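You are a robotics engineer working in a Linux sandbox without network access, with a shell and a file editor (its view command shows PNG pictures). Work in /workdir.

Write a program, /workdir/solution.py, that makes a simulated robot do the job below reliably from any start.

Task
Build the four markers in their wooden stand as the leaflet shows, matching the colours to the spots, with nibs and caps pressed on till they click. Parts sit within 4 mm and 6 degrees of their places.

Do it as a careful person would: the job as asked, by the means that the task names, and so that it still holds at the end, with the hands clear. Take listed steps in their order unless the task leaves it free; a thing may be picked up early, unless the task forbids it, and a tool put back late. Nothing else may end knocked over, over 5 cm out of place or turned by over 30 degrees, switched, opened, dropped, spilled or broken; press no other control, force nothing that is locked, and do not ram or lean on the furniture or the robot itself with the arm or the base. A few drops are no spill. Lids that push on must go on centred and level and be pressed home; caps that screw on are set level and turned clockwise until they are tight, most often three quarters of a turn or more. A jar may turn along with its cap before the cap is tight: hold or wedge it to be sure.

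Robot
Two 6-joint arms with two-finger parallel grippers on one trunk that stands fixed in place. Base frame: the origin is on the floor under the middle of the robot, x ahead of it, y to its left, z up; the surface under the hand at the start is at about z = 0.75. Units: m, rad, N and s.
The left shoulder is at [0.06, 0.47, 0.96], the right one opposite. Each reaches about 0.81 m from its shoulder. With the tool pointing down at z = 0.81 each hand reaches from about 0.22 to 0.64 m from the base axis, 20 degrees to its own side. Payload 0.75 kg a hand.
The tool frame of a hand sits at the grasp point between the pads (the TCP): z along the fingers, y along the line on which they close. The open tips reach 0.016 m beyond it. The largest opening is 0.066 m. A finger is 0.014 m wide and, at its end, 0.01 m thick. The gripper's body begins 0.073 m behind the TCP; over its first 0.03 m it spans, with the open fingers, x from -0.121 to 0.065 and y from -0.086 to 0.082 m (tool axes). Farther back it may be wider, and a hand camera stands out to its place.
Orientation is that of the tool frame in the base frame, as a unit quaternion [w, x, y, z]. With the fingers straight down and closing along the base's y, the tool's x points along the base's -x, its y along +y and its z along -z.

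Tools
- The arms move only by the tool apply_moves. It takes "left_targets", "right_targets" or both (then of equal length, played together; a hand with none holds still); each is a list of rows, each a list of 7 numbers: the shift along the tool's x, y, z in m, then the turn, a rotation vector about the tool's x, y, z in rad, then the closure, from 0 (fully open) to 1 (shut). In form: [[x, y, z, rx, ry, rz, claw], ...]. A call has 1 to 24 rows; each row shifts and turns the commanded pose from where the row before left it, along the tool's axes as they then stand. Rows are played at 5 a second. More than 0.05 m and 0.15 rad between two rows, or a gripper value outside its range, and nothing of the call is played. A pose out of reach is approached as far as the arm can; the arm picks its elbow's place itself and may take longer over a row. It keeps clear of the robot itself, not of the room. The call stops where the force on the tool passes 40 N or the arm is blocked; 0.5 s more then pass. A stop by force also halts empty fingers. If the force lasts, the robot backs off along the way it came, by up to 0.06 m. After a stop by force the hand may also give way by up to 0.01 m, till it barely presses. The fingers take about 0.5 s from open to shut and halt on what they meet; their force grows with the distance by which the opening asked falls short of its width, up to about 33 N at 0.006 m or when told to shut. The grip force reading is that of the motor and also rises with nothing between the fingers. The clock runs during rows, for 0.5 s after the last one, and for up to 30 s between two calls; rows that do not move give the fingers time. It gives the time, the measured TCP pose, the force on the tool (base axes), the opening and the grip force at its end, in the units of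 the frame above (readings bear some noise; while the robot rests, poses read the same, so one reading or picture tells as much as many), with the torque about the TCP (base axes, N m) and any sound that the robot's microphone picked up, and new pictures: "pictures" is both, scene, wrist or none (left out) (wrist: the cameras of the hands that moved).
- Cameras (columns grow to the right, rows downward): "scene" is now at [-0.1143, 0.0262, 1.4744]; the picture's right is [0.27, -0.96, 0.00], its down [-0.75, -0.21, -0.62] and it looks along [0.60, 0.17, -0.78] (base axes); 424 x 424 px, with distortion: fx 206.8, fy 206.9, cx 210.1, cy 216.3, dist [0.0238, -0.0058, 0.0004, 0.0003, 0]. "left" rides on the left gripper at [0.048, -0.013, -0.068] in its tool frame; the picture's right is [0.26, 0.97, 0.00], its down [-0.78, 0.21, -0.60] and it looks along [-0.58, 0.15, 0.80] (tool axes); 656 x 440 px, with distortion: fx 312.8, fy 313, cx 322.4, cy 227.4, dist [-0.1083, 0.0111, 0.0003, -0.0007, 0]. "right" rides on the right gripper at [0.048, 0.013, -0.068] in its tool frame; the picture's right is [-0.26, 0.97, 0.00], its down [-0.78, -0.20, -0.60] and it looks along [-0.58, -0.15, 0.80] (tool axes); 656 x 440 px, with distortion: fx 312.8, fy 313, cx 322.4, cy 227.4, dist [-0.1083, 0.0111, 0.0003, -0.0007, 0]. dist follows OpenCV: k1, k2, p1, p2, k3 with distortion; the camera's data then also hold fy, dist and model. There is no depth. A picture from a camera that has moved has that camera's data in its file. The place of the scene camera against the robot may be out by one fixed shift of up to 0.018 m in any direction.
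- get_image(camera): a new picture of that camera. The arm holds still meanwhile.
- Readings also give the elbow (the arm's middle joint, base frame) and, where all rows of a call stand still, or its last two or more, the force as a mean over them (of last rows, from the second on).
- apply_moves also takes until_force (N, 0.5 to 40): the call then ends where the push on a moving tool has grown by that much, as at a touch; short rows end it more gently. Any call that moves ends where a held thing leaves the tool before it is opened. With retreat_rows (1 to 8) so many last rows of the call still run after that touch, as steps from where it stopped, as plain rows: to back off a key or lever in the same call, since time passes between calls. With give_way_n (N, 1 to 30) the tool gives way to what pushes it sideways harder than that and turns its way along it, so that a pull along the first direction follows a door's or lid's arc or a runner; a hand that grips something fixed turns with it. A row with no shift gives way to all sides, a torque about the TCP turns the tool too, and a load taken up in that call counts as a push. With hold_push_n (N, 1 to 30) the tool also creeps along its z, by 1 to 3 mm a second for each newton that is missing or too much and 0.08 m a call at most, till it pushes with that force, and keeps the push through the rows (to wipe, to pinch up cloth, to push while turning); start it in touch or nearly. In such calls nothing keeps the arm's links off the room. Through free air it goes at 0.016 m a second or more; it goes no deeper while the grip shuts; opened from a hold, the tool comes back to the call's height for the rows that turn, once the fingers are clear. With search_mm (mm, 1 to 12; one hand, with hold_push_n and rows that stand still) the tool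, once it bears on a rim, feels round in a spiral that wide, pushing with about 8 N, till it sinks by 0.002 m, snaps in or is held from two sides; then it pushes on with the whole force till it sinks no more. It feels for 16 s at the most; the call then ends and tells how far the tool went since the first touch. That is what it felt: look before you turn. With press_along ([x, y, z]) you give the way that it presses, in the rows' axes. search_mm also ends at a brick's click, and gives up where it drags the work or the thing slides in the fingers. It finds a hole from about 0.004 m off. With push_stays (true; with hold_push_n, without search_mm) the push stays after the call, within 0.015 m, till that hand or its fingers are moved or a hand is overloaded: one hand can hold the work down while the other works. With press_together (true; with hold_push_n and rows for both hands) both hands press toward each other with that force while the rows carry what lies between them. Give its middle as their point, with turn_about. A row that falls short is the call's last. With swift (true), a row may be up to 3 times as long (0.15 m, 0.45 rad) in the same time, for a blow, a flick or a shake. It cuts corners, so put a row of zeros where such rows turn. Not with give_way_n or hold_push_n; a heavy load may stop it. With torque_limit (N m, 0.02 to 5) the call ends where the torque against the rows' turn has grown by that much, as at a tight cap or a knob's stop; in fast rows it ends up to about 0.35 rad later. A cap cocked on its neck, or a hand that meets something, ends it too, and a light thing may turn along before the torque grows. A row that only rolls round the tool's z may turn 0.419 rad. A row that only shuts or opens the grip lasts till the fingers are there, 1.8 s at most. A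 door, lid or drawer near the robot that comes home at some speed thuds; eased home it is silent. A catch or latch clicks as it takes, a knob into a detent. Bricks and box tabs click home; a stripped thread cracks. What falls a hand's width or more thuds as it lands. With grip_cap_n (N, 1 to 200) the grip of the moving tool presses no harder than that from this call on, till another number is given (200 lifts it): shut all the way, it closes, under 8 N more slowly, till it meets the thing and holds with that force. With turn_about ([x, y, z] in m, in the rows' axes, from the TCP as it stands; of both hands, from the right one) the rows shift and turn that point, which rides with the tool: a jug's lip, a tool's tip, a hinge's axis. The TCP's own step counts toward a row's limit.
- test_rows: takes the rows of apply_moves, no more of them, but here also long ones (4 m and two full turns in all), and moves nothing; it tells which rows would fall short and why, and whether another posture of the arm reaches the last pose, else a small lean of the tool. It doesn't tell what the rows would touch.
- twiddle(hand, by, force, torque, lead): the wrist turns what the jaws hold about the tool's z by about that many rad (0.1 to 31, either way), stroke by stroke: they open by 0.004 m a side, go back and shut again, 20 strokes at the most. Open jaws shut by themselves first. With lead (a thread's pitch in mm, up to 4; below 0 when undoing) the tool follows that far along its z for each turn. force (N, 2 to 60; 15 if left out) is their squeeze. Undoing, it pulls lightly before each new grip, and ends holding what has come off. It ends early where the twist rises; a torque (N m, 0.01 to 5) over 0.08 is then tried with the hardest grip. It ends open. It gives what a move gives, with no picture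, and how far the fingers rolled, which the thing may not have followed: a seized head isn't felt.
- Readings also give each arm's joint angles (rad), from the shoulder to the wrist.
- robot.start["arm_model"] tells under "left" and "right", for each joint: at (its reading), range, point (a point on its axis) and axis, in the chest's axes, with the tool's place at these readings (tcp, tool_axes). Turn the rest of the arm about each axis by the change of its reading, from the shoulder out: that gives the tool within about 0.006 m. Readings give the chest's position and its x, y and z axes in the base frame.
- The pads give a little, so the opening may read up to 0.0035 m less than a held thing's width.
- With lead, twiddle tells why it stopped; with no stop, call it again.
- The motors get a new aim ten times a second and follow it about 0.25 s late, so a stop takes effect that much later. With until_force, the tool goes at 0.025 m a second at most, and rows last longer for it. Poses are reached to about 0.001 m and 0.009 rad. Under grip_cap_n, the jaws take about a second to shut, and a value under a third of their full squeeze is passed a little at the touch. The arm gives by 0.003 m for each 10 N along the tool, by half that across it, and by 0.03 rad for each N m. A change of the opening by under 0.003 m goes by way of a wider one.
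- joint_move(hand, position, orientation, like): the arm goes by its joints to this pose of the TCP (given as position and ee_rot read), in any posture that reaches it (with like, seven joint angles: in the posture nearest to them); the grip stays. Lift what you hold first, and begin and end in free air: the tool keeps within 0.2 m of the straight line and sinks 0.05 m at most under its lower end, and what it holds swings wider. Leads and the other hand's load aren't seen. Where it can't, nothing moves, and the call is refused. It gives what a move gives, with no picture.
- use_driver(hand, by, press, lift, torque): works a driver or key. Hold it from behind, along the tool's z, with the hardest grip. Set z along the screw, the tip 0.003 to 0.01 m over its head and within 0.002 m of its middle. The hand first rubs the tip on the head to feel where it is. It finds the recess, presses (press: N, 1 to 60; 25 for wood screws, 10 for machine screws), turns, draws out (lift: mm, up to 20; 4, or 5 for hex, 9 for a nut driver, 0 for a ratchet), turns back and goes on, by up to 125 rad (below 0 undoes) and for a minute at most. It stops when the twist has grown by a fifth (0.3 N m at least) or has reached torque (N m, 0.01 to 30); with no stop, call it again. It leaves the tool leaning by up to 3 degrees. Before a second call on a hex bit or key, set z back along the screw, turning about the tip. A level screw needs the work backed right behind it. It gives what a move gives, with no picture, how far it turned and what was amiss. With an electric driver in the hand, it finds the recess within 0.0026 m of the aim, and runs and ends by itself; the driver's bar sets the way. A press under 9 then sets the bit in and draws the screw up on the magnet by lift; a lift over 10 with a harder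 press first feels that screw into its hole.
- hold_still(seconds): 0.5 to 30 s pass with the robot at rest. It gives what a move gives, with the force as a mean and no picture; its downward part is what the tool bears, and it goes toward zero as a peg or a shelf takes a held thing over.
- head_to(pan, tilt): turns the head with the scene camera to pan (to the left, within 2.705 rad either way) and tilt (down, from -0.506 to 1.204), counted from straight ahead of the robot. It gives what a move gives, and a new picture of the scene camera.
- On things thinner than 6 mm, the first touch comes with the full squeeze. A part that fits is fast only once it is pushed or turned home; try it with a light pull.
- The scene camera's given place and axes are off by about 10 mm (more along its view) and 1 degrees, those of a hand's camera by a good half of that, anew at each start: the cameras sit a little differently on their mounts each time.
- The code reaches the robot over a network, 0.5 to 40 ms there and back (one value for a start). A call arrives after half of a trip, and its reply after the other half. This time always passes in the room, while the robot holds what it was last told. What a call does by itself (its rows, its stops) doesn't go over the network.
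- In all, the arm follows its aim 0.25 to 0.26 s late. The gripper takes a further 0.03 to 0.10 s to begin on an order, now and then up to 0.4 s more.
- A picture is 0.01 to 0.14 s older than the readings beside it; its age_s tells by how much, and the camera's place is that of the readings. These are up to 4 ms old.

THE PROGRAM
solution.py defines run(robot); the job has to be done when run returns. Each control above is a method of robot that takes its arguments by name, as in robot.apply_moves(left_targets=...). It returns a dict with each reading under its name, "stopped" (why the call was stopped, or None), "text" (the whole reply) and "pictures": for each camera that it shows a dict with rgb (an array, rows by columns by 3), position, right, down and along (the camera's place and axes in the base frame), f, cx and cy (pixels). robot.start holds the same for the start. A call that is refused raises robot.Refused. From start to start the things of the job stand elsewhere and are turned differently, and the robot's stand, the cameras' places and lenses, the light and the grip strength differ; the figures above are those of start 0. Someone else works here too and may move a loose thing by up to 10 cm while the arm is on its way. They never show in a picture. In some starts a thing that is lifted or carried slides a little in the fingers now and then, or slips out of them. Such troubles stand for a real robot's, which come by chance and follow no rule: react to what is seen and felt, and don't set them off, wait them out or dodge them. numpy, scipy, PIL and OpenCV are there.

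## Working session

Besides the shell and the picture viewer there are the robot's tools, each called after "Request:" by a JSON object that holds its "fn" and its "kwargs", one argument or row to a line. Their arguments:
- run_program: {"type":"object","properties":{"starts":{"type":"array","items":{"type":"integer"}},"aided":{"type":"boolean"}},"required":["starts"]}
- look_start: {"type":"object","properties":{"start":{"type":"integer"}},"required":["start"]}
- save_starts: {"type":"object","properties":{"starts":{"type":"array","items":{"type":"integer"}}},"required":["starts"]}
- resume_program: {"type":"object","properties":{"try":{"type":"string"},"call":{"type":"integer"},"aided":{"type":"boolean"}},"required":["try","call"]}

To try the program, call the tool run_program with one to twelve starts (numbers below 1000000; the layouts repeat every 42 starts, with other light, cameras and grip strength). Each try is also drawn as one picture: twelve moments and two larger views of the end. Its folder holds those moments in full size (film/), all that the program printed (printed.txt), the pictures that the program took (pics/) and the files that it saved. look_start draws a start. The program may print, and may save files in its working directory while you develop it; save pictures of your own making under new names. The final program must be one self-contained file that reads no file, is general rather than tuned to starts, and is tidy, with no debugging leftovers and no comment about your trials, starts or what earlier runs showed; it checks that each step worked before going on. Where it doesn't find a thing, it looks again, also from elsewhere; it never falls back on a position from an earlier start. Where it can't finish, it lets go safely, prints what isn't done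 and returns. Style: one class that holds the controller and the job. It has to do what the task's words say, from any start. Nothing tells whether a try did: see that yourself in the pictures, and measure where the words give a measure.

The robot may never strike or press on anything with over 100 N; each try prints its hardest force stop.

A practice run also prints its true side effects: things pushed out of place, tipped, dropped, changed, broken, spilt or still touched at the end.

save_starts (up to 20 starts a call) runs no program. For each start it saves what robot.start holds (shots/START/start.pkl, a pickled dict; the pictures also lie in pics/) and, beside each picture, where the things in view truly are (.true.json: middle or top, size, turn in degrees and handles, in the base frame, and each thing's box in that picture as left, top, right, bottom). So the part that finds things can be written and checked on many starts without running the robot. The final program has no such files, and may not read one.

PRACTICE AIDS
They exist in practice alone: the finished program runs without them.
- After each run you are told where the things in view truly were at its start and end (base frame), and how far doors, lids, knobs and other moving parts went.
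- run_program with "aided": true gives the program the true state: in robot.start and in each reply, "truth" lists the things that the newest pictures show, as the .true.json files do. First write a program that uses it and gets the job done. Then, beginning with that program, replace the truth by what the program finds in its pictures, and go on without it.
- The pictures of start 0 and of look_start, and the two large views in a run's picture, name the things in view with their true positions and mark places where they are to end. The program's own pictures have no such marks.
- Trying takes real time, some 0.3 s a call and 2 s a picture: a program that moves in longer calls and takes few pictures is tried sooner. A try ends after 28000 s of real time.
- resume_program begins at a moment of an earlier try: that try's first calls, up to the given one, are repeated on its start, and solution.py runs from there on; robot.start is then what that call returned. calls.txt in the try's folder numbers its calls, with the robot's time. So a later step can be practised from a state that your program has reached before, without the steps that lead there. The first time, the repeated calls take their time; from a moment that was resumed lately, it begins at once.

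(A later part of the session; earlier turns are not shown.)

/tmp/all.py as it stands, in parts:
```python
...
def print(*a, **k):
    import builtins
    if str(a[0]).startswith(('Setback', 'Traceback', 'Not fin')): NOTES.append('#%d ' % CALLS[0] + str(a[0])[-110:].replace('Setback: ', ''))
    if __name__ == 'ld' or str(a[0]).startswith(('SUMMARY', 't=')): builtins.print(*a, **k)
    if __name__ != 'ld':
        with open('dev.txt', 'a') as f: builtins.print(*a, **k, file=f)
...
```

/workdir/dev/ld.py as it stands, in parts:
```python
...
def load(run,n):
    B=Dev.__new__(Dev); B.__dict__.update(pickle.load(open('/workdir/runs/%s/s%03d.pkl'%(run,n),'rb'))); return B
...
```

```bash
cd /workdir; cat src/d_move.py
```

```text
    # -------------------------------------------------------------------------------------- moving

    def reading_for(self, arm, T, near):
        """The joint readings at which the tool truly has the pose T."""
        q = joints_for(arm.side, T, near)
        if np.isnan(q).any():
            raise Setback(f"the {arm.side} arm cannot reach there")
        return np.clip(q - self.joint_error(arm, chain(arm.side, q).load), *JOINT_RANGE)

    def command_for(self, arm, q):
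        """The command that brings the joints to rest at q, coming the way of their heading."""
        return q - joint_lag(chain(arm.side, q).load, arm.heading) - np.where(arm.heading > 0, *arm.trim)

    def play(self, arm, commands, **options):
        """Plays joint commands as rows."""
        stops = [arm.command]
        for command in commands:
            change = abs(command - stops[-1])
            count = int(max(change.sum() / 0.14, change @ JOINT_LEVERS / 0.048)) + 1
            stops += list(np.linspace(stops[-1], command, count + 1)[1:])
        for first in range(0, len(stops) - 1, 24):
            poses = [chain(arm.side, q).T for q in stops[first:first + 25]]
            rows = [[*step_between(A, B).tolist(), 1 - arm.opening / FULL_OPENING] for A, B in zip(poses, poses[1:])]
            self.check(arm, poses[-1], self.robot.apply_moves(**{arm.side + "_targets": rows}, **options))

    def check(self, moved, commanded, reply):
        """Reads the reply to a move, and gives up the step if it fell short or a part was lost."""
        self.read(reply)
        trouble = reply["stopped"] or ("out of reach" in reply["text"] and f"the {moved.side} arm fell short")
        moved.command = moved.q if trouble else joints_for(moved.side, commanded, moved.q)
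        for arm in self.arms:
            if arm.held and arm.width < 2 * RADIUS[arm.held.kind] - 5 * MM:
                part, arm.held = arm.held, None
                self.put(part, None, part.T, np.zeros(6))
                part.lost = True
                raise Setback(f"the {name_of(part)} slipped out")
        if trouble:
            raise Setback(trouble)

    def set_opening(self, arm, opening):
        arm.opening = min(opening, FULL_OPENING)
        self.play(arm, [arm.command] * 2)

    def close_gently(self, arm):
        """Shuts the fingers slowly till they meet something, and only then squeezes in full."""
        arm.opening = 0
        try:
            self.play(arm, [arm.command] * 2, grip_cap_n=5)
        finally:
            self.play(arm, [arm.command] * 2, grip_cap_n=200)

    def steer(self, arm, q, goals, pace):
        """Moves the tool from the readings q straight through the goals, pace at a row.

        A joint that turns round first takes up its play. Returns the readings aimed at.
        """
        start, command, commands = chain(arm.side, q + self.joint_error(arm, arm.load)).T, arm.command, []
        for A, B in zip([start, *goals], goals):
            step = step_between(A, B)
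            count = int(max(norm(step[:3]), norm(step[3:]) / 5) / pace) + 1
            for share in np.arange(1, count + 1) / count:
                aim = self.reading_for(arm, A @ motion(step * share), q)
                moves = abs(aim - q) > 1.1e-3
                turning = moves & (np.sign(aim - q) != arm.heading)
                arm.heading = np.where(moves, np.sign(aim - q), arm.heading)
                if turning.any():
                    command = np.where(turning, self.command_for(arm, q), command)
                    commands.append(command)
                q = np.where(moves, aim, q)
                command = np.where(moves, self.command_for(arm, q), command)
                commands.append(command)
        self.play(arm, commands + [command] * 2)
        return q

    def drive(self, arm, goal, pace=15 * MM):
        """Moves the tool straight through free air, and learns from its miss."""
        start = arm.q
        aim = self.steer(arm, start, [goal], pace)
        miss = np.clip(arm.q - aim, -0.02, 0.02) * (aim != start)
        arm.trim += 0.5 * miss * np.where([arm.heading > 0, arm.heading < 0], 1, 0.4)

    def swing(self, arm, q):
        """Moves by the joints to the readings q."""
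        arm.heading = np.where(q > arm.q, 1, -1)
        arm.trim[:] = 0
        command = self.command_for(arm, q)
        T = chain(arm.side, command).T
        try:
            reply = self.robot.joint_move(
                hand=arm.side, position=T[:3, 3].tolist(),
                orientation=np.roll(Rotation.from_matrix(T[:3, :3]).as_quat(), 1).tolist(),
                like=np.insert(command * JOINT_SIGNS[arm.side], 2, 0).tolist())
        except self.robot.Refused:
            self.play(arm, np.linspace(arm.command, command, 8)[1:])
        else:
            self.check(arm, T, reply)

    def above(self, arm, T, level, bend=0.5):
        """T lifted to a level, and drawn in toward the shoulder till the elbow has that bend."""
        T = raised(T, max(level - T[2, 3], 0))
        for _ in range(40):
            if joints_for(arm.side, T)[2] > bend:
                break
            inward = (SHOULDER[arm.side] - T[:3, 3] + HAND * T[:3, 2]) * [1, 1, 0]
            T = pose(inward * 5 * MM / norm(inward)) @ T
        return T

    def free_way(self, arm, goal):
        """The lowest way to goal that leads over everything and past the other arm, or None."""
        low, other = joints_for(arm.side, goal), self.other(arm)
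        berth = min(ARM_BERTH, self.arms_gap(arm, [arm.q], other.q) - 3 * MM)
        for level in np.arange(0.88, 1.2, 0.03):
            start, end = self.above(arm, arm.T, level), self.above(arm, goal, level)
            first, last = joints_along(arm.side, arm.T, start, arm.q), joints_along(arm.side, goal, end)
            if np.isnan([first, last, low]).any():
                break
            stops = [arm.q, first, *route(first, last), low]
            way = np.vstack([np.linspace(a, b, 10) for a, b in zip(stops, stops[1:])])
            poses = np.array([chain(arm.side, q).T for q in way[10:-10]])
            if self.clearance(self.hand_balls(arm), poses).min() > 22 * MM and self.arms_gap(arm, way, other.q) > berth:
                return Record(start=start, end=end, joints=last)
        return None

    def travel(self, arm, goal):
        """Lifts the tool, swings it over by the joints, and lowers it to goal."""
        way = self.free_way(arm, goal)
        if way is None:
            raise Setback(f"the {arm.side} arm has no free way")
        if norm(step_between(arm.T, way.start)[:3]) > 4 * MM:
            self.drive(arm, way.start, 25 * MM)
        for q in route(arm.q, self.reading_for(arm, way.end, way.joints)):
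            self.swing(arm, q)
        if norm(step_between(way.end, goal)[:3]) > 4 * MM:
            self.drive(arm, goal, 20 * MM)

    def other(self, arm):
        return self.arms[arm is self.arms[0]]

    def park(self, arm):
        """Takes an arm out of the way to its own side, and the other arm too if that bars its way."""
        if arm.T[1, 3] / PARKED[arm.side][1, 3] < 0.9:
            if self.free_way(arm, PARKED[arm.side]) is None:
                self.travel(self.other(arm), PARKED[self.other(arm).side])
            self.travel(arm, PARKED[arm.side])

    def rise(self, arm, level, pace=10 * MM):
        if arm.T[2, 3] < level - 2 * MM:
            self.drive(arm, self.above(arm, arm.T, level, LEAST_BEND), pace)

    # ------------------------------------------------------------------------------------ planning

    def hand_balls(self, arm):
        """Balls in the tool's frame that cover a hand and what it holds."""
        balls = gripper_balls(arm.side, round(arm.opening or arm.width, 3))
        if arm.held:
            part = part_balls(arm.held.kind)
            balls = np.vstack([balls, np.c_[apply(arm.held.base, part[:, :3]), part[:, 3]]])
        return balls

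    def arm_balls(self, arm, q):
        """Balls in the base frame that cover a whole arm at the joint angles q."""
        links, hand = chain(arm.side, q), self.hand_balls(arm)
        limbs = np.vstack([np.linspace(links.points[k], links.points[k + 2], 7) for k in (0, 2)])
        return np.r_[np.c_[limbs, np.full(len(limbs), 55 * MM)], np.c_[apply(links.T, hand[:, :3]), hand[:, 3]]]

    def arms_gap(self, arm, way, other_q):
        """The least gap between an arm on its way and the other arm at given joint angles."""
        own, others = np.vstack([self.arm_balls(arm, q) for q in way]), self.arm_balls(self.other(arm), other_q)
        return np.min(cdist(own[:, :3], others[:, :3]) - own[:, 3:] - others[:, 3])

    def clearance(self, balls, poses, ignore=()):
        """For each pose, the least gap between the balls and the robot or the things on the bench.

        Fingertips have to come close to the table, the rack and the tray, so these count as 3 mm lower.
        """
        centres, radii = apply(poses, balls[:, :3]), balls[:, 3]
        gaps = np.minimum(centres[..., 2] - TABLE + 3 * MM, gap_to_body(centres))
        for thing in self.solids():
            if thing in ignore or thing.parent in self.arms:
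                continue
            offsets = centres - apply(thing.T, thing.shape.middle)
            close = np.einsum("...i,...i", offsets, offsets) < (thing.shape.radius + radii + 25 * MM) ** 2
            local = apply(inv(thing.T), centres[close])
            gap = np.min([(local @ walls[:, :3].T - walls[:, 3]).max(1) for walls in thing.shape.solids], 0)
            gaps[close] = np.minimum(gaps[close], gap + 3 * MM * (thing in (self.rack, self.tray)))
        return (gaps - radii).min(-1)

    def touchable(self, part, opening):
        """What the fingers may touch: the part and, if they are barely open, lying parts to wedge aside."""
        wedging = opening < 2 * RADIUS[part.kind] + 5 * MM
        return [other for other in self.parts if other is part or (wedging and abs(other.T[2, 2]) < 0.5)]

    def merit(self, arm, poses, opening, lift, ignore=()):
        """How well the arm can work at each pose and up to lift above it: 1 at best."""
        low = joints_for(arm.side, poses)
        Q = np.stack([low, joints_for(arm.side, raised(poses, lift), low)])
        wrist = norm((poses[..., :3, 3] - HAND * poses[..., :3, 2] - SHOULDER[arm.side])[..., :2], axis=-1)
        elbow, bend = Q[..., 2].min(0), np.min(Q[..., 4] * np.sign(low[..., 4]), 0)
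        room = np.minimum(Q - JOINT_RANGE[0], JOINT_RANGE[1] - Q).min((0, -1))
        spare = elbow - LEAST_BEND - 0.1 * self.caution
        margin = np.min([spare / 0.3, (bend - 0.12) / 0.25, room / 0.15 - 0.5, (wrist - 0.14) / 0.05], 0)
        for height in np.array([0, 15, 35]) * MM:
            fit = margin > 0
            gap = self.clearance(gripper_balls(arm.side, round(opening, 3)), raised(poses[fit], height), ignore)
            margin[fit] = np.minimum(margin[fit], (gap / MM + 1 - 3 * self.caution) / 6)
        comfort = np.minimum(margin, 1) - 0.08 * abs(low[..., 3]) - 0.15 * ramp(elbow, 1.3, 0.5)
        return np.where(margin > 0, comfort, -np.inf)

    def best_turns(self, arm, part, poses, grip, opening, lift):
        """For a part at each pose, the merit and the angle of the best turn of a grip about its axis."""
        from_above = np.arctan2(-poses[:, 2, 1, None], -poses[:, 2, 0, None])
        if part.kind == "barrel":
            standing, lying = np.arange(4) * 90 * DEG, np.round(from_above / (90 * DEG)) * 90 * DEG
        else:
            standing, lying = np.arange(24) * 15 * DEG, from_above + np.linspace(-25, 25, 24) * DEG
        spins = np.where(poses[:, 2, 2, None] > 0.5, standing, lying)
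        turns = np.tile(np.eye(4), (*spins.shape, 1, 1))
        turns[..., :3, :3] = Rotation.from_rotvec(spins.reshape(-1, 1) * UP).as_matrix().reshape(*spins.shape, 3, 3)
        merits = self.merit(arm, poses[:, None] @ turns @ grip, opening, lift, self.touchable(part, opening))
        return merits.max(1), spins[range(len(poses)), merits.argmax(1)]

    def takings(self, part, sources):
        """Each way to take a part, with its merit and its turn about the part for each source pose."""
        width = 2 * RADIUS[part.kind]
        if sources is None:
            yield part.parent, inv(part.base), [(None, np.ones(1), np.zeros(1))]
            return
        for arm, (tilt, height, depth) in product(self.arms, GRIPS[part.kind]):
            grip = pose(height * MM * UP, tool_axes(0, tilt * DEG)) @ pose([-2 * MM, 0, -depth * MM])
            ways = []
            for room, cost in FINGER_ROOM[:-1] if self.caution else FINGER_ROOM:
                merits, spins = self.best_turns(arm, part, sources, grip, width + room, LIFT[part.kind])
                if merits.max() > -np.inf:
                    ways.append((width + room, merits - cost, spins))
                if merits.min() > 0.7:
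                    break
            if ways:
                yield arm, grip, ways

    def plan_moves(self, part, seats, sources=None):
        """The best way to bring a part to each seat, or from each of several poses to one seat."""
        if sources is None and part.parent not in self.arms:
            sources = part.T[None]
        count = len(seats) if len(seats) > 1 or sources is None else len(sources)
        plans = [NO_PLAN] * count
        targets, entry = np.array([seat_pose(seat) for seat in seats]), seats[0].entry
        for arm, grip, ways in self.takings(part, sources):
            cost = abs(np.arccos(-grip[2, 2]) / DEG - 25) / 90 if entry else 0
            cost += 0.15 * min(part.failures, 3) * self.dice.uniform(-1, 1)
            for drop in seats[0].drops:
                setting, turns = self.best_turns(arm, part, raised(targets, drop), grip,
                                                 2 * RADIUS[part.kind] + 8 * MM, entry + 12 * MM - drop)
                for opening, taking, spins in ways:
                    merits = taking + setting - cost - 8 * drop
                    for k in np.flatnonzero(merits > [plan.merit for plan in plans]):
                        i, j = k % len(spins), k % len(seats)
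                        plans[k] = Record(merit=merits[k], part=part, arm=arm, opening=opening, seat=seats[j],
                                          drop=drop, grip=upright(yaw=spins[i]) @ grip, sequel=None,
                                          end=raised(targets[j], drop) @ upright(yaw=turns[j]) @ grip)
        return plans

    def rack_seats(self, part):
        """The free holes in the rack's row for a kind of part."""
        if part.kind not in RACK_ROWS:
            return []
        x, z = RACK_ROWS[part.kind]
        taken = [other.T[:3, 3] for other in self.parts if not other.lost]
        return [make_seat(self.rack, pose([x, y, z]), None, RACK_TOP - z, RACK_TOP - z) for y in RACK_COLUMNS
                if norm(taken - apply(self.rack.T, [x, y, z]), axis=1).min() > 0.02]

    def resting_places(self, part):
        """Groups of places, the safest first, where a part can wait for another grip or hand."""
        spots = [np.array([x, y, TABLE]) for x in self.rack.T[0, 3] + np.arange(-0.08, 0.11, 0.03)
                 for y in np.arange(self.rack.T[1, 3], self.tray.T[1, 3] + 0.05, 0.03)]
        yaws = {"barrel": (0, 30, 60), "cartridge": ()}.get(part.kind, [0])
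        standing = [upright(spot, yaw * DEG) for spot in spots for yaw in yaws]
        lying = [laid(part.kind, spot + RADIUS[part.kind] * UP, yaw * DEG)
                 for spot in spots for yaw in range(0, 360, 45)]
        if part.parent in self.arms and part.seen is False:
            standing = []
        else:
            yield self.rack_seats(part)
        for poses in (standing, lying):
            poses = np.reshape(poses, (-1, 4, 4))
            free = self.clearance(part_balls(part.kind), raised(poses, 15 * MM), [part]) > 15 * MM
            yield [make_seat(None, T) for T in poses[free]]

    def plan_relay(self, part, seat):
        """The first half of the best way to a seat by way of a resting place."""
        best = NO_PLAN
        for places in filter(None, self.resting_places(part)):
            firsts = [plan for plan in self.plan_moves(part, places) if plan is not NO_PLAN]
            sources = np.array([seat_pose(plan.seat) for plan in firsts])
            for first, second in zip(firsts, self.plan_moves(part, [seat], sources) if firsts else []):
                first.merit = min(first.merit, second.merit) + 0.1 * (first.merit + second.merit) - 0.6
                first.sequel = second
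                best = best_of([best, first])
            if best.merit > 0:
                break
        return best

    def seat_of(self, kind, hole):
        """Where a part belongs: the frame that bears it, its pose there, and its way in."""
        low, gate, entry = np.array(SEATS[kind]) * MM
        if kind == "barrel":
            parent, base = self.stand, pose([*HOLES[hole, :2], low])
        else:
            parent, base = self.parts[self.hole_colours[hole]], pose(low * UP)
        return make_seat(parent, base, hole, gate - low, entry - low, np.array(DROPS[kind]) * MM)

    def open_holes(self, kind):
        return [hole for hole in range(4) if not any(part.kind == kind and part.hole == hole for part in self.parts)]

    def plan_hole(self, kind, hole):
        """The best move toward filling a hole. A grip that keeps failing is given up."""
        seat, held = self.seat_of(kind, hole), [arm.held for arm in self.arms if arm.held]
        parts = [part for part in held or self.parts
                 if part.kind == kind and part.hole is None and part.colour in (DARK, self.hole_colours[hole])]
        best = best_of(self.plan_moves(part, [seat])[0] for part in parts if not (held and part.failures % 4 == 3))
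        if best.merit < 0.3:
            best = best_of([best, *(self.plan_relay(part, seat) for part in parts)])
        return best

    def next_move(self, kind):
        """The move that is easiest and least in the way of those that are still to come."""
        def blocks(plan, later):
            plan, later = plan.sequel or plan, later.sequel or later
            hand = gripper_balls(later.arm.side, 2 * RADIUS[kind] + 8 * MM)
            centres = apply(seat_pose(plan.seat), part_balls(kind)[:, :3])
            gaps = norm(apply(later.end, hand[:, :3]) - centres[:, None], axis=2) - hand[:, 3] - RADIUS[kind]
            return plan is not later and gaps.min() < 7 * MM

        plans = []
        for hole in self.open_holes(kind):
            for caution in (1, 0):
                self.caution = caution
                plan = self.plan_hole(kind, hole)
                if plan is not NO_PLAN:
                    plans.append(plan)
                    break
        self.caution = 1
        if not plans:
            for part in self.parts:
                part.lost |= part.kind == kind and part.parent is None
            raise Setback(f"no way to bring a {kind} to its place")
        return max(plans, key=lambda plan: plan.merit - 6 * sum(blocks(plan, later) for later in plans))

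    def viewpoint(self, arm, target, yaw, tilt, distance):
        """The tool's pose at which its camera has a point in the free upper part of its picture."""
        axes, mount = tool_axes(yaw, tilt), np.array(CAMERA_MOUNT[arm.side][:3])
        return pose(target - axes @ (mount + distance * np.array([-0.36, -9 * mount[1], 0.92])), axes)

    def side_view(self, holder, target, low):
        """A pose from which the other hand sees a point while the holder comes down to low.

        Each failure with the held part leads to another one.
        """
        arm = self.other(holder)
        ways = np.array(list(product(np.arange(-120, 121, 10) * DEG, (25 * DEG, 40 * DEG), (0.22, 0.26, 0.3, 0.36))))
        poses = np.array([self.viewpoint(arm, target, *way) for way in ways])
        across = abs(np.sin(ways[:, 0] - np.arctan2(low[1, 2], low[0, 2])))
        merits = self.merit(arm, poses, FULL_OPENING, 0) + across - 4 * ways[:, 2] + 0.5 * ways[:, 1]
        merits[self.clearance(self.hand_balls(arm), poses) < 30 * MM] = -np.inf
        descent = np.linspace(holder.q, joints_for(holder.side, low, holder.q), 3)
        views = (poses[k] for k in np.argsort(-merits) if merits[k] > -np.inf
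                 and self.arms_gap(holder, descent, joints_for(arm.side, poses[k])) > ARM_BERTH + 5 * MM)
        first = 3 * holder.held.failures
        return next((T for T in islice(views, first, first + 20) if self.free_way(arm, T)), None)
```

```bash
cd /workdir; cat src/e_job.py
```

```text
    # --------------------------------------------------------------------------------- taking stock

    def look_down(self, arm, place, yaw=0.0, tilt=0.0, distance=0.34):
        """Looks at a place on the table, more aslant than asked if the reach requires it."""
        self.park(self.other(arm))
        for more in np.arange(0, 41, 5) * DEG:
            T = self.viewpoint(arm, np.r_[place[:2], TABLE], yaw, tilt + more, distance)
            if joints_for(arm.side, T)[2] > 0.5:
                break
        self.travel(arm, self.above(arm, T, 0))
        self.play(arm, [arm.command] * 2)
        return self.look(arm)

    def look_at(self, arm, place, swerve, tilt, distance=0.31):
        """Like look_down, with swerve and tilt in degrees from the arm's own direction."""
        bearing = np.arctan2(*(place[:2] - SHOULDER[arm.side][:2])[::-1])
        return self.look_down(arm, place, bearing + swerve * DEG, tilt * DEG, distance)

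    def add_kit(self):
        """Sets up the things of the kit: the parts in the rack ride on it, all else is still to be found."""
        self.stand, self.rack = (self.add_frame(kind, None, pose(), np.zeros(6), SHAPES[kind])
                                 for kind in ("stand", "rack"))
        self.parts = [self.add_frame("barrel", None, pose(), np.zeros(6), SHAPES["barrel"], colour)
                      for colour in range(4)]
        self.parts += [self.add_frame(kind, self.rack, pose([x, y, z]), IN_RACK, SHAPES[kind],
                                      DARK if kind == "nib" else VIVID)
                       for kind, (x, z) in RACK_ROWS.items() for y in RACK_COLUMNS]
        for thing in (self.stand, self.rack, *self.parts):
            thing.lost, thing.failures, thing.strayed = thing.parent is None, 0, False
            thing.hole = thing.clicked_at = None
        self.refresh()

    def discover(self, view):
        """Searches a picture for whatever of the kit is unknown."""
        for finger in view.camera.parent.fingers:
            finger.seen = finger.seen or (self.match(view, finger) or 0) >= GOOD_FIT
        # Marks repeat along a block, so it counts as found only where all four colours show on it.
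        if self.stand.seen and self.hole_colours is None:
            self.hole_colours = self.read_colours(view, apply(self.stand.T, SPOTS[:, None] + MM * UP))
            self.stand.lost = self.hole_colours is None
        for kind, needed in (("cap", 4), ("cartridge", 3)):
            row = [part for part in self.parts if part.kind == kind and part.colour == VIVID]
            if row and self.rack.seen and not self.rack.lost:
                along = np.outer([0.25, 0.5, 0.8], LENGTH[kind] * UP)
                colours = self.read_colours(view, np.array([apply(part.T, along) for part in row]), needed)
                self.rack.lost = kind == "cap" and colours is None
                for part, colour in zip(row, colours or ()):
                    part.colour = colour
        for part in self.parts:
            if part.lost and self.leaflet:
                self.find(view, part)

    def scan(self, arm, y, found):
        """Looks at the mat around one side coordinate until found() holds. Returns the last view."""
        for shift, distance in (((-2, 0), 36), ((-8, 0), 33), ((4, 0), 33), ((-2, 5), 29), ((-2, -5), 29),
                                ((-10, 6), 33), ((-10, -6), 33), ((6, 6), 33), ((6, -6), 33),
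                                ((-2, 14), 34), ((-2, -14), 34)):
            place = np.array([self.mat[:, 0].mean(), y]) + np.array(shift) / 100
            view = self.look_down(arm, place, distance=distance / 100)
            self.discover(view)
            if found():
                return view
        raise Setback("a part of the kit was not found")

    def cross_check(self):
        """Ties the arms together: each looks at the block that the other one has found."""
        pending = list(zip(self.arms, (self.rack, self.stand)))
        for swerve in (0, 25, -25):
            for arm, block in pending[:]:
                self.look_at(arm, block.T[:3, 3], swerve, 0, 0.33)
                if block.seen:
                    pending.remove((arm, block))
        if pending:
            raise Setback(f"the two cameras do not agree on the {pending[0][1].kind}")

    def survey(self, head):
        """Finds the kit, and learns the errors of both arms from several views of it.

        The first overview is the picture of the start, or a new one if the head's pan and tilt are given.
        """
        left, right = self.arms
        for arm in self.arms:
            self.swing(arm, joints_for(arm.side, self.above(arm, arm.T, 1.05)))
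        overview = self.robot.start
        if head:
            self.park(left)
            self.park(right)
            overview = self.robot.head_to(pan=head[0], tilt=head[1])
        self.mat = self.find_mat(overview["pictures"]["scene"])
        self.add_kit()
        views = [self.scan(right, self.mat[0, 1] + 0.11, lambda: all(part.colour != VIVID for part in self.parts))]
        for swerve, tilt in ((-35, 20), (35, 20)):
            self.look_at(right, self.rack.T[:3, 3], swerve, tilt)
        views.append(self.scan(left, self.mat[:, 1].mean(), lambda: self.hole_colours))
        self.find_leaflet(views)
        for swerve, tilt in ((-35, 20), (35, 20)):
            self.look_at(left, self.stand.T[:3, 3], swerve, tilt)
        self.scan(left, self.mat[1, 1] - 0.12, lambda: not any(part.lost for part in self.parts))
        barrels = np.array([apply(part.T, part.shape.middle) for part in self.parts[:4]])
        self.tray = self.add_frame("tray", None, pose([*barrels[:, :2].mean(0), TABLE]), np.zeros(6),
                                   wooden_block(55, np.ptp(barrels[:, 1]) / 2 / MM + 35, TRAY_FLOOR / MM))
        self.refresh()
        self.cross_check()
        self.calibrated, self.stand.confirmed = True, self.stand.T

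    def find_in_seats(self, view, part):
        """Tries whether a part has dropped into a free seat. Nibs and caps then sit on it loosely."""
        if part is self.stand:
            return False
        kept = part.parent, part.base, part.lost, self.covariance.copy()
        seats = [self.seat_of(part.kind, hole) for hole in self.open_holes(part.kind)] + self.rack_seats(part)
        pressed = part.kind in PRESSED
        for seat, height in product(seats, (0, 8 * MM) if pressed else [0]):
            deviations = spread(1.5, 4, 3, 0) if pressed and seat.hole is not None else spread(0.5, 0.6, 0.5, 1)
            self.put(part, seat.parent, raised(seat.base, height), deviations)
            marks = probes(part.kind)
            marks = apply(part.T, marks[(marks[:, 3] == OWN) & (marks[:, 4] > 0), :3][-1])
            shows = self.colour_at(view, marks[None], part.colour)[0] > 0.5
            least = GOOD_FIT if seat.hole is None else SURE_FIT
            if shows and (self.match(view, part, least) or 0) >= least:
                home = part.clicked_at if pressed else self.hole_colours.index(part.colour)
                part.hole = home if seat.hole == home else None
                return True
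        part.parent, part.base, part.lost, self.covariance = kept
        self.refresh()
        return False

    def search(self, thing):
        """Looks for a lost thing from where it was last seen outward. A further view has to bear a find out."""
        last = thing.T[:3, 3].copy()
        places = sorted(product(self.rack.T[0, 3] + np.array([-0.07, 0.09]), np.arange(-0.3, 0.6, 0.17)),
                        key=lambda place: norm(place - last[:2]))
        for count, place in enumerate([last, last, *places, *places[:5]]):
            arm = min(self.arms, key=lambda arm: abs(SHOULDER[arm.side][1] - place[1]) + 0.5 * bool(arm.held))
            swerve, tilt = ((-30, -10), (30, 12))[count % 2]
            try:
                view = self.look_at(arm, np.array(place), swerve, tilt, 0.32)
                if not thing.lost or self.find_in_seats(view, thing) or self.find(view, thing):
                    for swerve, tilt in ((-swerve, 15), (0, 0), (swerve, 25)):
                        found = thing.T
                        self.look_at(arm, found[:3, 3], swerve, tilt, 0.28)
                        if thing.seen and not shifted(found, thing.T):
                            thing.confirmed = thing.T
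                            return
            except self.setbacks:
                self.regroup()
            thing.lost, thing.hole = True, None
        raise Setback(f"the {name_of(thing)} was not found")

    # ------------------------------------------------------------------------------------- the job

    def pick(self, plan):
        """Comes down on a part in two stages, each with a look at it, then grips and lifts it."""
        arm, part = plan.arm, plan.part
        planned = part.T

        def goal(height):
            return self.above(arm, raised(part.T @ plan.grip, height), 0, LEAST_BEND)

        def come_down(height, pace):
            self.drive(arm, goal(height), pace)
            if height < over and arm.T[2, 3] > goal(height)[2, 3] + 7 * MM:
                raise Setback(f"the hand met something on its way to the {name_of(part)}")

        self.park(self.other(arm))
        over = top_of(part) + 28 * MM - goal(0)[2, 3]
        self.travel(arm, goal(over + 10 * MM))
        arm.opening = plan.opening
        for height in (over, 12 * MM):
            come_down(height, 15 * MM)
            self.look(arm)
            if part.seen is False:
                part.lost = True
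                raise Setback(f"the {name_of(part)} is not where it was")
            gap = self.clearance(self.hand_balls(arm), goal(0), self.touchable(part, plan.opening))
            if shifted(planned, part.T) or gap < -2 * MM:
                raise Setback(f"things have shifted around the {name_of(part)}")
        come_down(0, 6 * MM)
        self.close_gently(arm)
        if not -4 * MM < arm.width - 2 * RADIUS[part.kind] < 2 * MM:
            part.lost = part.parent is None or part.failures > 0
            raise Setback(f"the fingers did not close on the {name_of(part)}")
        self.take_hold(arm, part)
        self.rise(arm, arm.T[2, 3] + LIFT[part.kind], 6 * MM)
        self.look(arm)

    def take_hold(self, arm, part):
        """The pads centre the part between them and turn it flat against themselves."""
        T = inv(arm.T) @ part.T
        axis = T[:3, 2] * [1, 0, 1] / norm(T[:3, 2] * [1, 0, 1])
        across = np.array([0.0, 1.0, 0.0])
        held = pose(T[:3, 3] * [1, 0, 1], np.c_[np.cross(across, axis), across, axis])
        arm.held = part
        part.strayed |= part.parent is None
        self.put(part, arm, held, np.zeros(6))
        pinch = part.T @ pose(-(axis @ held[:3, 3]) * UP)
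        self.loosen(part, np.array([0.7 * MM, 0.3 * MM, 0.7 * MM, 0.7 * DEG, 1.2 * DEG, 0.5 * DEG]), pinch)

    def tool_over(self, plan, height):
        """The tool's pose that holds the part at a height over its seat."""
        T = seat_pose(plan.seat)
        spin = yaw_of(inv(T) @ plan.end @ plan.part.base)
        if plan.part.kind == "barrel":
            spin = np.round(spin / (90 * DEG)) * 90 * DEG
        return raised(T @ upright(yaw=spin), height) @ inv(plan.part.base)

    def miss(self, plan):
        """From the seat to the lower end of the part."""
        return plan.part.T[:3, 3] - seat_pose(plan.seat)[:3, 3]

    def line_up(self, plan):
        """Brings the part to just above its seat, with the other hand looking on from the side."""
        arm, part, seat = plan.arm, plan.part, plan.seat
        place, grip = seat_pose(seat), part.base
        self.park(self.other(arm))
        tallest = max([top_of(other) for other in self.parts if other.hole is not None] + [place[2, 3] + seat.entry])
        self.travel(arm, self.above(arm, self.tool_over(plan, tallest + 22 * MM - place[2, 3]), 0))
        side = self.side_view(arm, place[:3, 3] + (seat.entry + 10 * MM) * UP, self.tool_over(plan, plan.drop))
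        watchers = [arm]
        if side is not None:
            self.travel(self.other(arm), side)
            self.play(self.other(arm), [self.other(arm).command] * 2)
            watchers.append(self.other(arm))
        heights = [None, seat.entry + 12 * MM] + 3 * [seat.gate + 4 * MM]
        stand_seen = seat.hole is None
        for count, height in enumerate(heights):
            if count > 2:
                self.drive(arm, self.tool_over(plan, height + 5 * MM), 5 * MM)
            if count:
                self.drive(arm, self.tool_over(plan, height), (15 if count == 1 else 5) * MM)
            self.unsettle(part, 0.3, 0.4)
            for watcher in watchers[-1 if count > 1 else 0:]:
                if watcher is not arm:
                    self.loosen(part, spread(0, 0, lift=4))
                self.look(watcher)
                stand_seen = stand_seen or self.stand.seen
            if part.seen is False and seat.parent:
                raise Setback(f"the {name_of(part)} cannot be made out in the hand")
            if self.stand.seen is False or not stand_seen or shifted(self.stand.confirmed, self.stand.T):
                self.stand.lost = True
                raise Setback("the stand is not where it was")
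            if shifted(place, seat_pose(seat)) or shifted(grip, part.base):
                raise Setback(f"the {name_of(part)} or its seat has shifted")
            if count > 1 and norm(self.miss(plan)[:2]) < 1.5 * MM:
                break
        return watchers[-1]

    def clicked_home(self, plan):
        return self.clicked and self.miss(plan)[2] < 12 * MM

    def feed(self, plan, heights):
        """Lowers the part through the heights, and wiggles it wherever it does not follow."""
        arm, part, seat = plan.arm, plan.part, plan.seat
        aim, goals = arm.q, [self.tool_over(plan, seat.gate + 2 * MM)]

        def stuck():
            return not self.clicked_home(plan) and self.miss(plan)[2] > max(height, 0) + 3.5 * MM

        for height in heights:
            goal = self.tool_over(plan, height)
            aim, goals = self.steer(arm, aim, goals + [goal], 4 * MM), []
            if stuck() and self.miss(plan)[2] < max(seat.drops) + MM:
                return
            back = np.arctan2(*-self.miss(plan)[1::-1])
            for swerve in (0, 120, 240, 60, 300, 180) if seat.gate else ():
                if stuck():
                    aside = pose(turn(UP * (back + swerve * DEG)) @ [2.5 * MM, 0, 0])
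                    aim = self.steer(arm, aim, [aside @ goal], 2 * MM)
            if stuck():
                # Both ends of a cap look alike, so one that was picked up loose may be upside down.
                if part.strayed and part.kind == "cap" and self.miss(plan)[2] > seat.gate - 4 * MM:
                    part.base = part.base @ motion([0, 0, LENGTH[part.kind], 0, np.pi, 0])
                raise Setback(f"the {name_of(part)} did not go in")
            if self.clicked_home(plan):
                return
            self.clicked = False

    def lower(self, plan):
        """Lowers the part into its seat. Nibs and caps are pressed ever harder till they click."""
        pressed = plan.seat.hole is not None and plan.part.kind in PRESSED
        end = -MM if pressed else plan.drop
        heights = [*np.arange(plan.seat.gate - 8 * MM, end + 4 * MM, -12 * MM), end]
        self.clicked = False
        try:
            self.feed(plan, heights + pressed * [*np.arange(-4, -26, -3) * MM])
        except Setback:
            if not (plan.arm.held and self.clicked_home(plan)):
                raise
        self.play(plan.arm, [self.command_for(plan.arm, plan.arm.q)])
        if pressed and not self.clicked:
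            raise Setback(f"the {name_of(plan.part)} did not click")

    def let_go(self, plan):
        """Opens the fingers and lifts them clear of the part, which now rides on its seat."""
        arm, part, seat = plan.arm, plan.part, plan.seat
        spin = np.round(yaw_of(inv(seat_pose(seat)) @ part.T) / (90 * DEG)) * 90 * DEG
        if seat.hole is None:
            deviations = IN_RACK if seat.parent else spread(2, 0.1, 0.2, 3)
        else:
            deviations = IN_STAND if part.kind == "barrel" else ON_BARREL
        arm.held, part.hole, part.clicked_at = None, seat.hole, seat.hole
        self.put(part, seat.parent, seat.base @ upright(yaw=spin), deviations)
        self.unsettle(self.stand, 1, 0.5)
        self.set_opening(arm, 2 * RADIUS[part.kind] + 10 * MM)
        self.rise(arm, top_of(part) + 32 * MM)
        self.set_opening(arm, FULL_OPENING)

    def move(self, plan):
        """Takes a part to its seat and makes sure that it is there."""
        part = plan.part
        if part.parent is not plan.arm:
            self.pick(plan)
        watcher = self.line_up(plan)
        self.stand.confirmed = self.stand.T
        self.lower(plan)
        self.let_go(plan)
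        self.look(watcher)
        if part.seen is False:
            part.lost, part.hole = True, None
            raise Setback(f"the {name_of(part)} did not stay in its place")

    def regroup(self):
        """After a setback: frees the hands and lifts them clear."""
        for arm in self.arms:
            with suppress(*self.setbacks):
                if not arm.held and arm.opening == 0:
                    self.set_opening(arm, arm.width + 14 * MM)
                self.rise(arm, min(arm.T[2, 3] + 60 * MM, 0.95), 6 * MM)
                if not arm.held:
                    self.set_opening(arm, FULL_OPENING)

    def build(self):
        """Fills the stand, one kind of part after the other."""
        patience, troubled = 25, False
        for kind in SEATS:
            while self.open_holes(kind):
                plan = None
                try:
                    if troubled:
                        self.regroup()
                    for thing in (self.stand, *self.parts):
                        if thing.lost:
                            self.search(thing)
                    if self.open_holes(kind):
                        plan = self.next_move(kind)
                        self.move(plan)
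                    troubled = False
                except self.setbacks as setback:
                    print(f"Setback: {setback}")
                    patience, troubled = patience - (1 if plan else 7), True
                    if plan:
                        plan.part.failures += 1
                    if patience < 0:
                        raise Setback("there were too many setbacks") from None

    def withdraw(self):
        """Sets down what is still held, and takes both hands away."""
        for arm in self.arms:
            with suppress(*self.setbacks):
                if arm.held:
                    self.regroup()
                    plan = best_of(plan for places in filter(None, self.resting_places(arm.held))
                                   for plan in self.plan_moves(arm.held, places))
                    if plan is not NO_PLAN:
                        self.move(plan)
        for arm in self.arms:
            with suppress(*self.setbacks):
                self.park(arm)

    def take_stock(self):
        """Surveys the kit, from the beginning again if the pictures do not add up."""
        for head in (None, (0.15, 0.9), (0.4, 0.8), (-0.1, 1.0)):
            try:
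                return self.survey(head)
            except self.setbacks as setback:
                print(f"Setback: {setback}")
                self.forget()
        raise Setback("the kit could not be made out")

    def work(self):
        """Does the job, or tells what is left undone, and takes the hands away."""
        try:
            self.take_stock()
            self.build()
        except Setback as setback:
            missing = [name_of(part) for part in self.parts if part.hole is None] or ["all"]
            print(f"Not finished, as {setback}. Not in place: {', '.join(missing)}.")
        self.withdraw()


def run(robot):
    MarkerBuilder(robot).work()
```

```bash
cd /workdir/dev; cat ld.py ev.py rs.py tail.py mk.sh; ls ../runs | tail -20; ls ../shots | wc -l
```

```text
import sys,pickle,types,os
OWN_CODE=os.environ.get('CODE')
if OWN_CODE: src=open('/workdir/runs/%s/solution.py'%OWN_CODE).read()
else: src=''.join(open('/workdir/src/'+f).read() for f in('a_head.py','b_filter.py','c_see.py','d_move.py','e_job.py'))+open('/workdir/dev/tail.py').read()
open('/tmp/all.py','w').write(src)
exec(compile(src,'/tmp/all.py','exec'))
def load(run,n):
    B=Dev.__new__(Dev); B.__dict__.update(pickle.load(open('/workdir/runs/%s/s%03d.pkl'%(run,n),'rb'))); return B
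def log(run): return pickle.load(open('/workdir/runs/%s/log.pkl'%run,'rb'))
import json
from PIL import Image
def pics(run):
    return [f for f in sorted(glob.glob('/workdir/runs/%s/pics/*.png'%run),key=lambda f:int(os.path.basename(f).split('_')[0])) if not os.path.basename(f).startswith('000')]
def picmap(run):
    n=[e[0] for e in log(run) if e[1] in('get_image','head_to')]; P=pics(run)
    return dict(zip(n[::-1],P[::-1]))
def loadpic(f):
    p=json.load(open(f[:-4]+'.json')); p['rgb']=np.array(Image.open(f).convert('RGB')); p['rgb']=(p['rgb']*eval(os.environ.get('GAIN','1'))).clip(0,255).astype(np.uint8); return p
class End(BaseException): pass
class Fake:
    class Refused(Exception): pass
    def __init__(s,run,n0=0,n1=10**9):
        L=log(run); s.P=picmap(run); s.n1=n1
        s.start=[e[3] for e in L if e[1]!='refused' and 'left_width' in e[3]][0]
        if os.path.exists('/workdir/runs/%s/pics/000_scene.png'%run): s.start=dict(s.start,pictures={'scene':loadpic('/workdir/runs/%s/pics/000_scene.png'%run)})
        s.L=[e for e in L if e[0]>n0 or (e[0]==n0 and e[1]=='refused')]
    def __getattr__(s,name):
        def call(**k):
            if not s.L or s.L[0][0]>s.n1: raise End()
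            n,nm_,k0,m=s.L.pop(0)
            if nm_=='refused': raise s.Refused(m)
            if nm_!=name: print('DIVERGED at',n,nm_,name); raise End()
            m=dict(m)
            if n in s.P: m['pictures']={k.get('camera','scene'):loadpic(s.P[n])}
            return m
        return call
# ev.py run...: passive replay of the pictures before each grip / after each release; shares per kind under several white balances
import ld
from ld import *
import collections
WB=ld.without_cast
VAR={'raw':None,'1.00/1.00':(1,1),'1.03/.96':(1.03,.96),'1.07/.93':(1.07,.93)}
res=collections.defaultdict(list)
for run in sys.argv[1:]:
    S=sorted(int(os.path.basename(f)[1:-4]) for f in glob.glob('/workdir/runs/%s/s*.pkl'%run))[::2]
    for n0 in S:
        B=load(run,n0); 
        if any(a.held for a in B.arms) or B.stand.lost: continue
        F=Fake(run,n0); B.robot=R=Proxy(F,n0); B.verbose=0; B.saving=False; k=0
        while F.L and k<2:
            n,name,kw,m=F.L[0]
            if name=='refused': F.L.pop(0); continue
            if name!='get_image': B.read(getattr(R,name)()); continue
            arm=B.arms[kw['camera']=='right']; v=B.look(arm); k+=1
            for name,t in VAR.items():
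                ld.without_cast=WB if t else (lambda im:im)
                if t: ld.FINGER_TINT=np.array([t[0],1,t[1]])
                v.maps=ld.colour_maps(v.image)
                for th in [B.stand,B.rack]+B.parts:
                    if th.lost or norm(th.T[:3,3]-v.camera.T[:3,3])>.4: continue
                    e=visible_edges(v,v.camera.T,th,[s for s in B.solids() if s is not arm.palm])
                    if e.length.sum()<80: continue
                    find_edges(v,e,4); _,w,_=edge_errors(v,inv(v.camera.T)@th.T,e,.8)
                    res[name,nm(th)].append(np.average(w,weights=e.length))
            ld.without_cast=WB; ld.FINGER_TINT=np.array([1.03,1,.96])
for kind in sorted({k[1] for k in res}):
    print('%-7s n%4d'%(kind,len(res['raw',kind])),' | '.join('%s %.3f p10 %.2f'%(name,np.mean(res[name,kind]),np.percentile(res[name,kind],10)) for name in VAR))
# replays the survey pictures of runs with the current vision code
from ld import *
V=int(os.environ.get('V',0))
for run in sys.argv[1:]:
    F=Fake(run); R=Proxy(F); B=Dev(R); B.verbose=V; B.saving=False; B.overlay=lambda n:bool(os.environ.get('O'))
    B.add_kit(); B.mat=B.find_mat(loadpic('/workdir/runs/%s/pics/000_scene.png'%run))
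    views=[]; out=[]; t0=time.process_time()
    while F.L and len(views)<int(os.environ.get('N',14)):
        n,name,k,m=F.L[0]
        if name=='refused': F.L.pop(0); continue
        if name=='head_to': B.mat=B.find_mat(R.head_to()['pictures']['scene']); continue
        if name!='get_image': B.read(getattr(R,name)()); continue
        arm=B.arms[k['camera']=='right']; v=B.look(arm); views.append(v)
        B.discover(v)
        if len(views)>=2 and not(B.leaflet or B.stand.lost or B.rack.lost): B.find_leaflet(views)
        out.append(arm.side[0]+':'+'R'*bool(B.rack.seen)+'S'*bool(B.stand.seen)+'-'+''.join(nm(p)[0] for p in [B.stand,B.rack]+B.parts[:4] if p.lost)+('' if B.hole_colours else 'H')+('P' if any(p.colour==VIVID for p in B.parts) else ''))
    print(run,' '.join(out),'cpu %.0f'%(time.process_time()-t0)); print('    ',' '.join(err(B,p).split(' z')[0] for p in [B.stand]+B.parts[:5]), 'sd',np.sqrt(np.diag(B.covariance)[B.stand.slots][:2])*1000)
    if os.environ.get('RES'):
        for v in views:
            if norm(v.eye[:3,3]-B.stand.T[:3,3])>.45: continue
            e=visible_edges(v,v.eye,B.stand,[]); 
            if len(e.points)<50: continue
            find_edges(v,e,3); er,w,J=edge_errors(v,inv(v.eye)@B.stand.T,e,1.5); g=norm(J[:,:2],axis=1)
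            P=e.points*1000; hole=(abs(P[:,1]-8)<12)&(abs(P[:,0])<95); spot=e.colours==VIVID; out=~hole&~spot
            print('   ',' '.join('%s %.2f (%.2f)'%(n,np.average((er/g*1000)[m],weights=w[m]+1e-9),w[m].mean()) for n,m in (('hole',hole),('spot',spot),('out',out)) if m.any()))


# ============================ development tail
import pickle, os, time, glob, traceback
np.set_printoptions(precision=1, suppress=True, linewidth=200, formatter={'float': '{:.1f}'.format})
import sys, types
sys.modules['devmod'] = types.ModuleType('devmod'); sys.modules['devmod'].Record = Record; Record.__module__ = 'devmod'
NOTES = []
def print(*a, **k):
    import builtins
    if str(a[0]).startswith(('Setback', 'Traceback', 'Not fin')): NOTES.append('#%d ' % CALLS[0] + str(a[0])[-110:].replace('Setback: ', ''))
    if __name__ == 'ld' or str(a[0]).startswith(('SUMMARY', 't=')): builtins.print(*a, **k)
    if __name__ != 'ld':
        with open('dev.txt', 'a') as f: builtins.print(*a, **k, file=f)
CALLS = [0]
def truth_pose(t):
    R = turn(UP * t['yaw'] * DEG)
    if t['name'].endswith('barrel') and t['tilt'] > 45: R = R @ turn([-np.pi / 2, 0, 0])
    return pose(np.array(t['centre']) - R[:, 2] * t['size'][2] / 2, R)
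def draw(B, view, sc=2):
    im = cv2.resize((view.image * 255).astype(np.uint8), None, fx=sc, fy=sc, interpolation=cv2.INTER_CUBIC)
    for t in B.solids():
        if t.kind == 'palm': continue
        e = visible_edges(view, view.camera.T, t, [s for s in B.solids() if s is not view.camera.parent.palm])
        if not len(e.points): continue
        find_edges(view, e, 3); _, w, _ = edge_errors(view, inv(view.camera.T) @ t.T, e, .8)
        for p, k in zip(e.pixels, w): cv2.circle(im, tuple(int(round(x)) for x in (p + .5) * sc - .5), 1, (0, 255, 0) if k > .5 else (255, 0, 0), -1)
    return im
class Proxy:
    def __init__(self, robot, n=0):
        self.r, self.n, self.start, self.Refused, self.truth, self.t, self.log = robot, n, robot.start, robot.Refused, {}, 0, []
    def __getattr__(self, name):
        def call(*a, **k):
            try: m = getattr(self.r, name)(*a, **k)
            except self.Refused as e:
                self.log.append((self.n, 'refused', k, str(e))); print('   refused after #%d' % self.n, e); NOTES.append('#%d refused' % self.n); raise
            self.n += 1; CALLS[0] = self.n
            self.last = m
            if m.get('truth'): self.truth = m['truth']
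            self.t = m.get('t', self.t)
            self.log.append((self.n, name, k, {a: b for a, b in m.items() if a not in ('pictures', 'arm_model')}))
            extra = [l for l in m.get('text', '').split('\n') if l and not l.startswith(('t:', 'left_', 'right_', 'chest', 'head', 'left joints allow', 'right joints allow', 'stops so far'))]
            if name != 'get_image' and (extra or m.get('stopped')): print('   #%d' % self.n, m.get('stopped'), extra)
            return m
        return call
def nm(p): return (COLOUR_NAMES[p.colour][:2] if p.colour < 4 else '') + p.kind[:4]
def truth_of(B, p):
    c = [t for t in B.robot.truth if t['name'].endswith(p.kind) and (p.colour >= 4 or t['name'].startswith(COLOUR_NAMES[p.colour]))]
    mid = apply(p.T, p.shape.middle)
    return min(c, key=lambda t: norm(t['centre'] - mid)) if c else None
def err(B, p):
    t = truth_of(B, p)
    return '%s e%s' % (nm(p), (apply(p.T, p.shape.middle) - t['centre']) * 1000) + ' z%.0f t%s' % (t['centre'][2] * 1000 - 750 - t['size'][2] * 500, t['tilt']) if t else nm(p) + ' ?'
class Dev(MarkerBuilder):
    verbose, focus, overlay, saving = 1, None, False, True
    def look(self, arm):
        T0 = arm.T.copy(); t0 = time.process_time()
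        self.shares = {}
        view = super().look(arm)
        if self.overlay and self.overlay(self.robot.n): cv2.imwrite('/tmp/o%03d.jpg' % self.robot.n, draw(self, view)[..., ::-1])
        if self.verbose:
            f = self.focus
            print(' #%d look %s jump%s' % (self.robot.n, arm.side[0], (arm.T[:3, 3] - T0[:3, 3]) * 1000), 'R%s S%s n%d' % (*('?YN'[(t.seen is not None) + (t.seen is False)] for t in (self.rack, self.stand)), sum(bool(p.seen) for p in self.parts)), 'miss', [nm(p) for p in self.parts if p.seen is False],
                  '' if f is None else '%s sh%s' % (err(self, f), self.shares.get(id(f))), err(self, self.stand) if not self.stand.lost else '')
        return view
    def match(self, view, thing, least=GOOD_FIT, guess=None):
        s = super().match(view, thing, least, guess)
        if self.verbose > 2: print('      match', nm(thing), 'least %.2f' % least, guess is not None, s and round(float(s), 2))
        if hasattr(self, 'shares'): self.shares[id(thing)] = s and round(float(s), 2)
        return s
    def steer(self, arm, q, goals, pace):
        r = super().steer(arm, q, goals, pace)
        if self.verbose > 1 or getattr(self, 'lowering', 0):
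            print(' #%d steer miss%s rot%s F%s' % (self.robot.n, (arm.T[:3, 3] - goals[-1][:3, 3]) * 1000, step_between(goals[-1], arm.T)[3:] / DEG, self.reply[arm.side + '_force']), self.miss(self.job) * 1000 if getattr(self, 'lowering', 0) else '')
        return r
    def move(self, plan):
        self.focus, self.job = plan.part, plan
        self.save()
        print('MOVE #%d' % self.robot.n, nm(plan.part), plan.arm.side, 'tilt %.0f h %.0f drop %.0f hole %s merit %.2f t=%.0f' % (np.arccos(-plan.grip[2, 2]) / DEG, plan.grip[2, 3] * 1000, plan.drop * 1000, plan.seat.hole, plan.merit, self.robot.t))
        return super().move(plan)
    def lower(self, plan):
        t = truth_of(self, plan.part)
        print('  LOWER #%d est miss' % self.robot.n, self.miss(plan)[:2] * 1000)
        self.lowering = 1
        try: return super().lower(plan)
        finally: self.lowering = 0
    def search(self, thing):
        print('SEARCH #%d' % self.robot.n, nm(thing)); self.focus = thing
        super().search(thing)
        print('FOUND #%d' % self.robot.n, err(self, thing), thing.parent and thing.parent.kind, thing.hole)
    def regroup(self):
        self.save(); print('REGROUP #%d' % self.robot.n)
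        return super().regroup()
    def save(self):
        if not self.saving: return
        d = {k: v for k, v in self.__dict__.items() if k not in ('robot', 'reply', 'overlay', 'setbacks')}
        pickle.dump(d, open('s%03d.pkl' % self.robot.n, 'wb'))
def begin(robot, resume=None):
    if resume:
        B = Dev.__new__(Dev); B.__dict__.update(pickle.load(open('/workdir/runs/%s/s%03d.pkl' % resume, 'rb'))); B.robot = Proxy(robot, resume[1]); B.setbacks = Setback, robot.Refused
        if 'left_width' in robot.start: B.read(robot.start)
    else:
        B = Dev(Proxy(robot)); B.robot.log.append((0, 'start', {}, {a: b for a, b in robot.start.items() if a not in ('pictures', 'arm_model')}))
    return B
def run(robot):
    B = begin(robot, RESUME)
    try: main(B)
    except Exception: print(traceback.format_exc()[-700:])
    finally: print('SUMMARY', [l for l in NOTES]); pickle.dump(B.robot.log, open('log.pkl', 'wb')); print('t=%.0f calls=%d cpu=%.0f' % (B.robot.t, B.robot.n, time.process_time()))
#!/bin/bash
# mk.sh [dev tail files]
cd /workdir/src; cat a_head.py b_filter.py c_see.py d_move.py e_job.py > /workdir/solution.py
for f in "$@"; do cat /workdir/dev/$f >> /workdir/solution.py; done
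python -c "import ast;ast.parse(open('/workdir/solution.py').read())"
056_start5062
056_start5098
056_start5113
056_start5162
057_start5020
057_start5037
057_start5064
057_start5162
058_start7016
058_start7020
058_start7023
058_start7027
058_start7031
058_start7034
058_start7038
058_start7041
058_start7044
058_start7049
058_start7052
058_start7055
242
```

```bash
cd /workdir; ls runs/058_start7023 runs/058_start7023/pics | head -70 | tr '\n' ' '; cat runs/058_start7023/printed.txt; ls shots/5028 shots/5028/pics; cat mont.py; python - <<'E'
import pickle
d=pickle.load(open('/workdir/shots/5028/start.pkl','rb'))
print(d.keys(), d['pictures'].keys(), d['pictures']['left'].keys())
E
```

```text
runs/058_start7023: calls.txt film film.png pics printed.txt solution.py  runs/058_start7023/pics: 000_left.json 000_left.png 000_right.json 000_right.png 000_scene.json 000_scene.png 008_right.json 008_right.png 012_right.json 012_right.png 018_right.json 018_right.png 024_left.json 024_left.png 030_left.json 030_left.png 036_left.json 036_left.png 040_left.json 040_left.png 043_left.json 043_left.png 047_left.json 047_left.png 050_left.json 050_left.png 054_left.json 054_left.png 058_left.json 058_left.png 061_left.json 061_left.png 065_left.json 065_left.png 068_left.json 068_left.png 072_left.json 072_left.png 076_left.json 076_left.png 082_scene.json 082_scene.png 086_right.json 086_right.png 090_right.json 090_right.png 096_right.json 096_right.png 102_left.json 102_left.png 108_left.json 108_left.png 114_left.json 114_left.png 117_left.json 117_left.png 121_left.json 121_left.png 124_left.json 124_left.png 128_left.json Setback: a part of the kit was not found
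Setback: a part of the kit was not found
Setback: a part of the kit was not found
Setback: a part of the kit was not found
Not finished, as the kit could not be made out. Not in place: all.
shots/5028:
pics
start.pkl

shots/5028/pics:
000_left.json
000_left.png
000_left.true.json
000_right.json
000_right.png
000_right.true.json
000_scene.json
000_scene.png
000_scene.true.json
import sys
from PIL import Image, ImageDraw
# usage: mont.py out cols scale rot files...
out,cols,sc,rot=sys.argv[1],int(sys.argv[2]),float(sys.argv[3]),int(sys.argv[4])
ims=[]
for f in sys.argv[5:]:
    im=Image.open(f).convert('RGB')
    if rot: im=im.rotate(rot,expand=True)
    im=im.resize((int(im.width*sc),int(im.height*sc)),Image.LANCZOS)
    ImageDraw.Draw(im).text((3,3),f.split('/')[-1],fill=(255,0,0))
    ims.append(im)
w=max(i.width for i in ims);h=max(i.height for i in ims)
W=Image.new('RGB',(w*cols,h*((len(ims)+cols-1)//cols)))
for i,im in enumerate(ims): W.paste(im,((i%cols)*w,(i//cols)*h))
W.save(out)
dict_keys(['stopped', 'text', 't', 'left_position', 'left_ee_rot', 'left_force', 'left_ft_torque', 'left_width', 'left_grasp_force', 'left_joint angles', 'left_elbow', 'right_position', 'right_ee_rot', 'right_force', 'right_ft_torque', 'right_width', 'right_grasp_force', 'right_joint angles', 'right_elbow', 'chest position', 'chest axes', 'head pan, tilt', 'pictures']) dict_keys(['scene', 'right', 'left']) dict_keys(['position', 'right', 'down', 'along', 'f', 'cx', 'cy', 'fy', 'dist', 'model', 'age_s', 'rgb'])
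```

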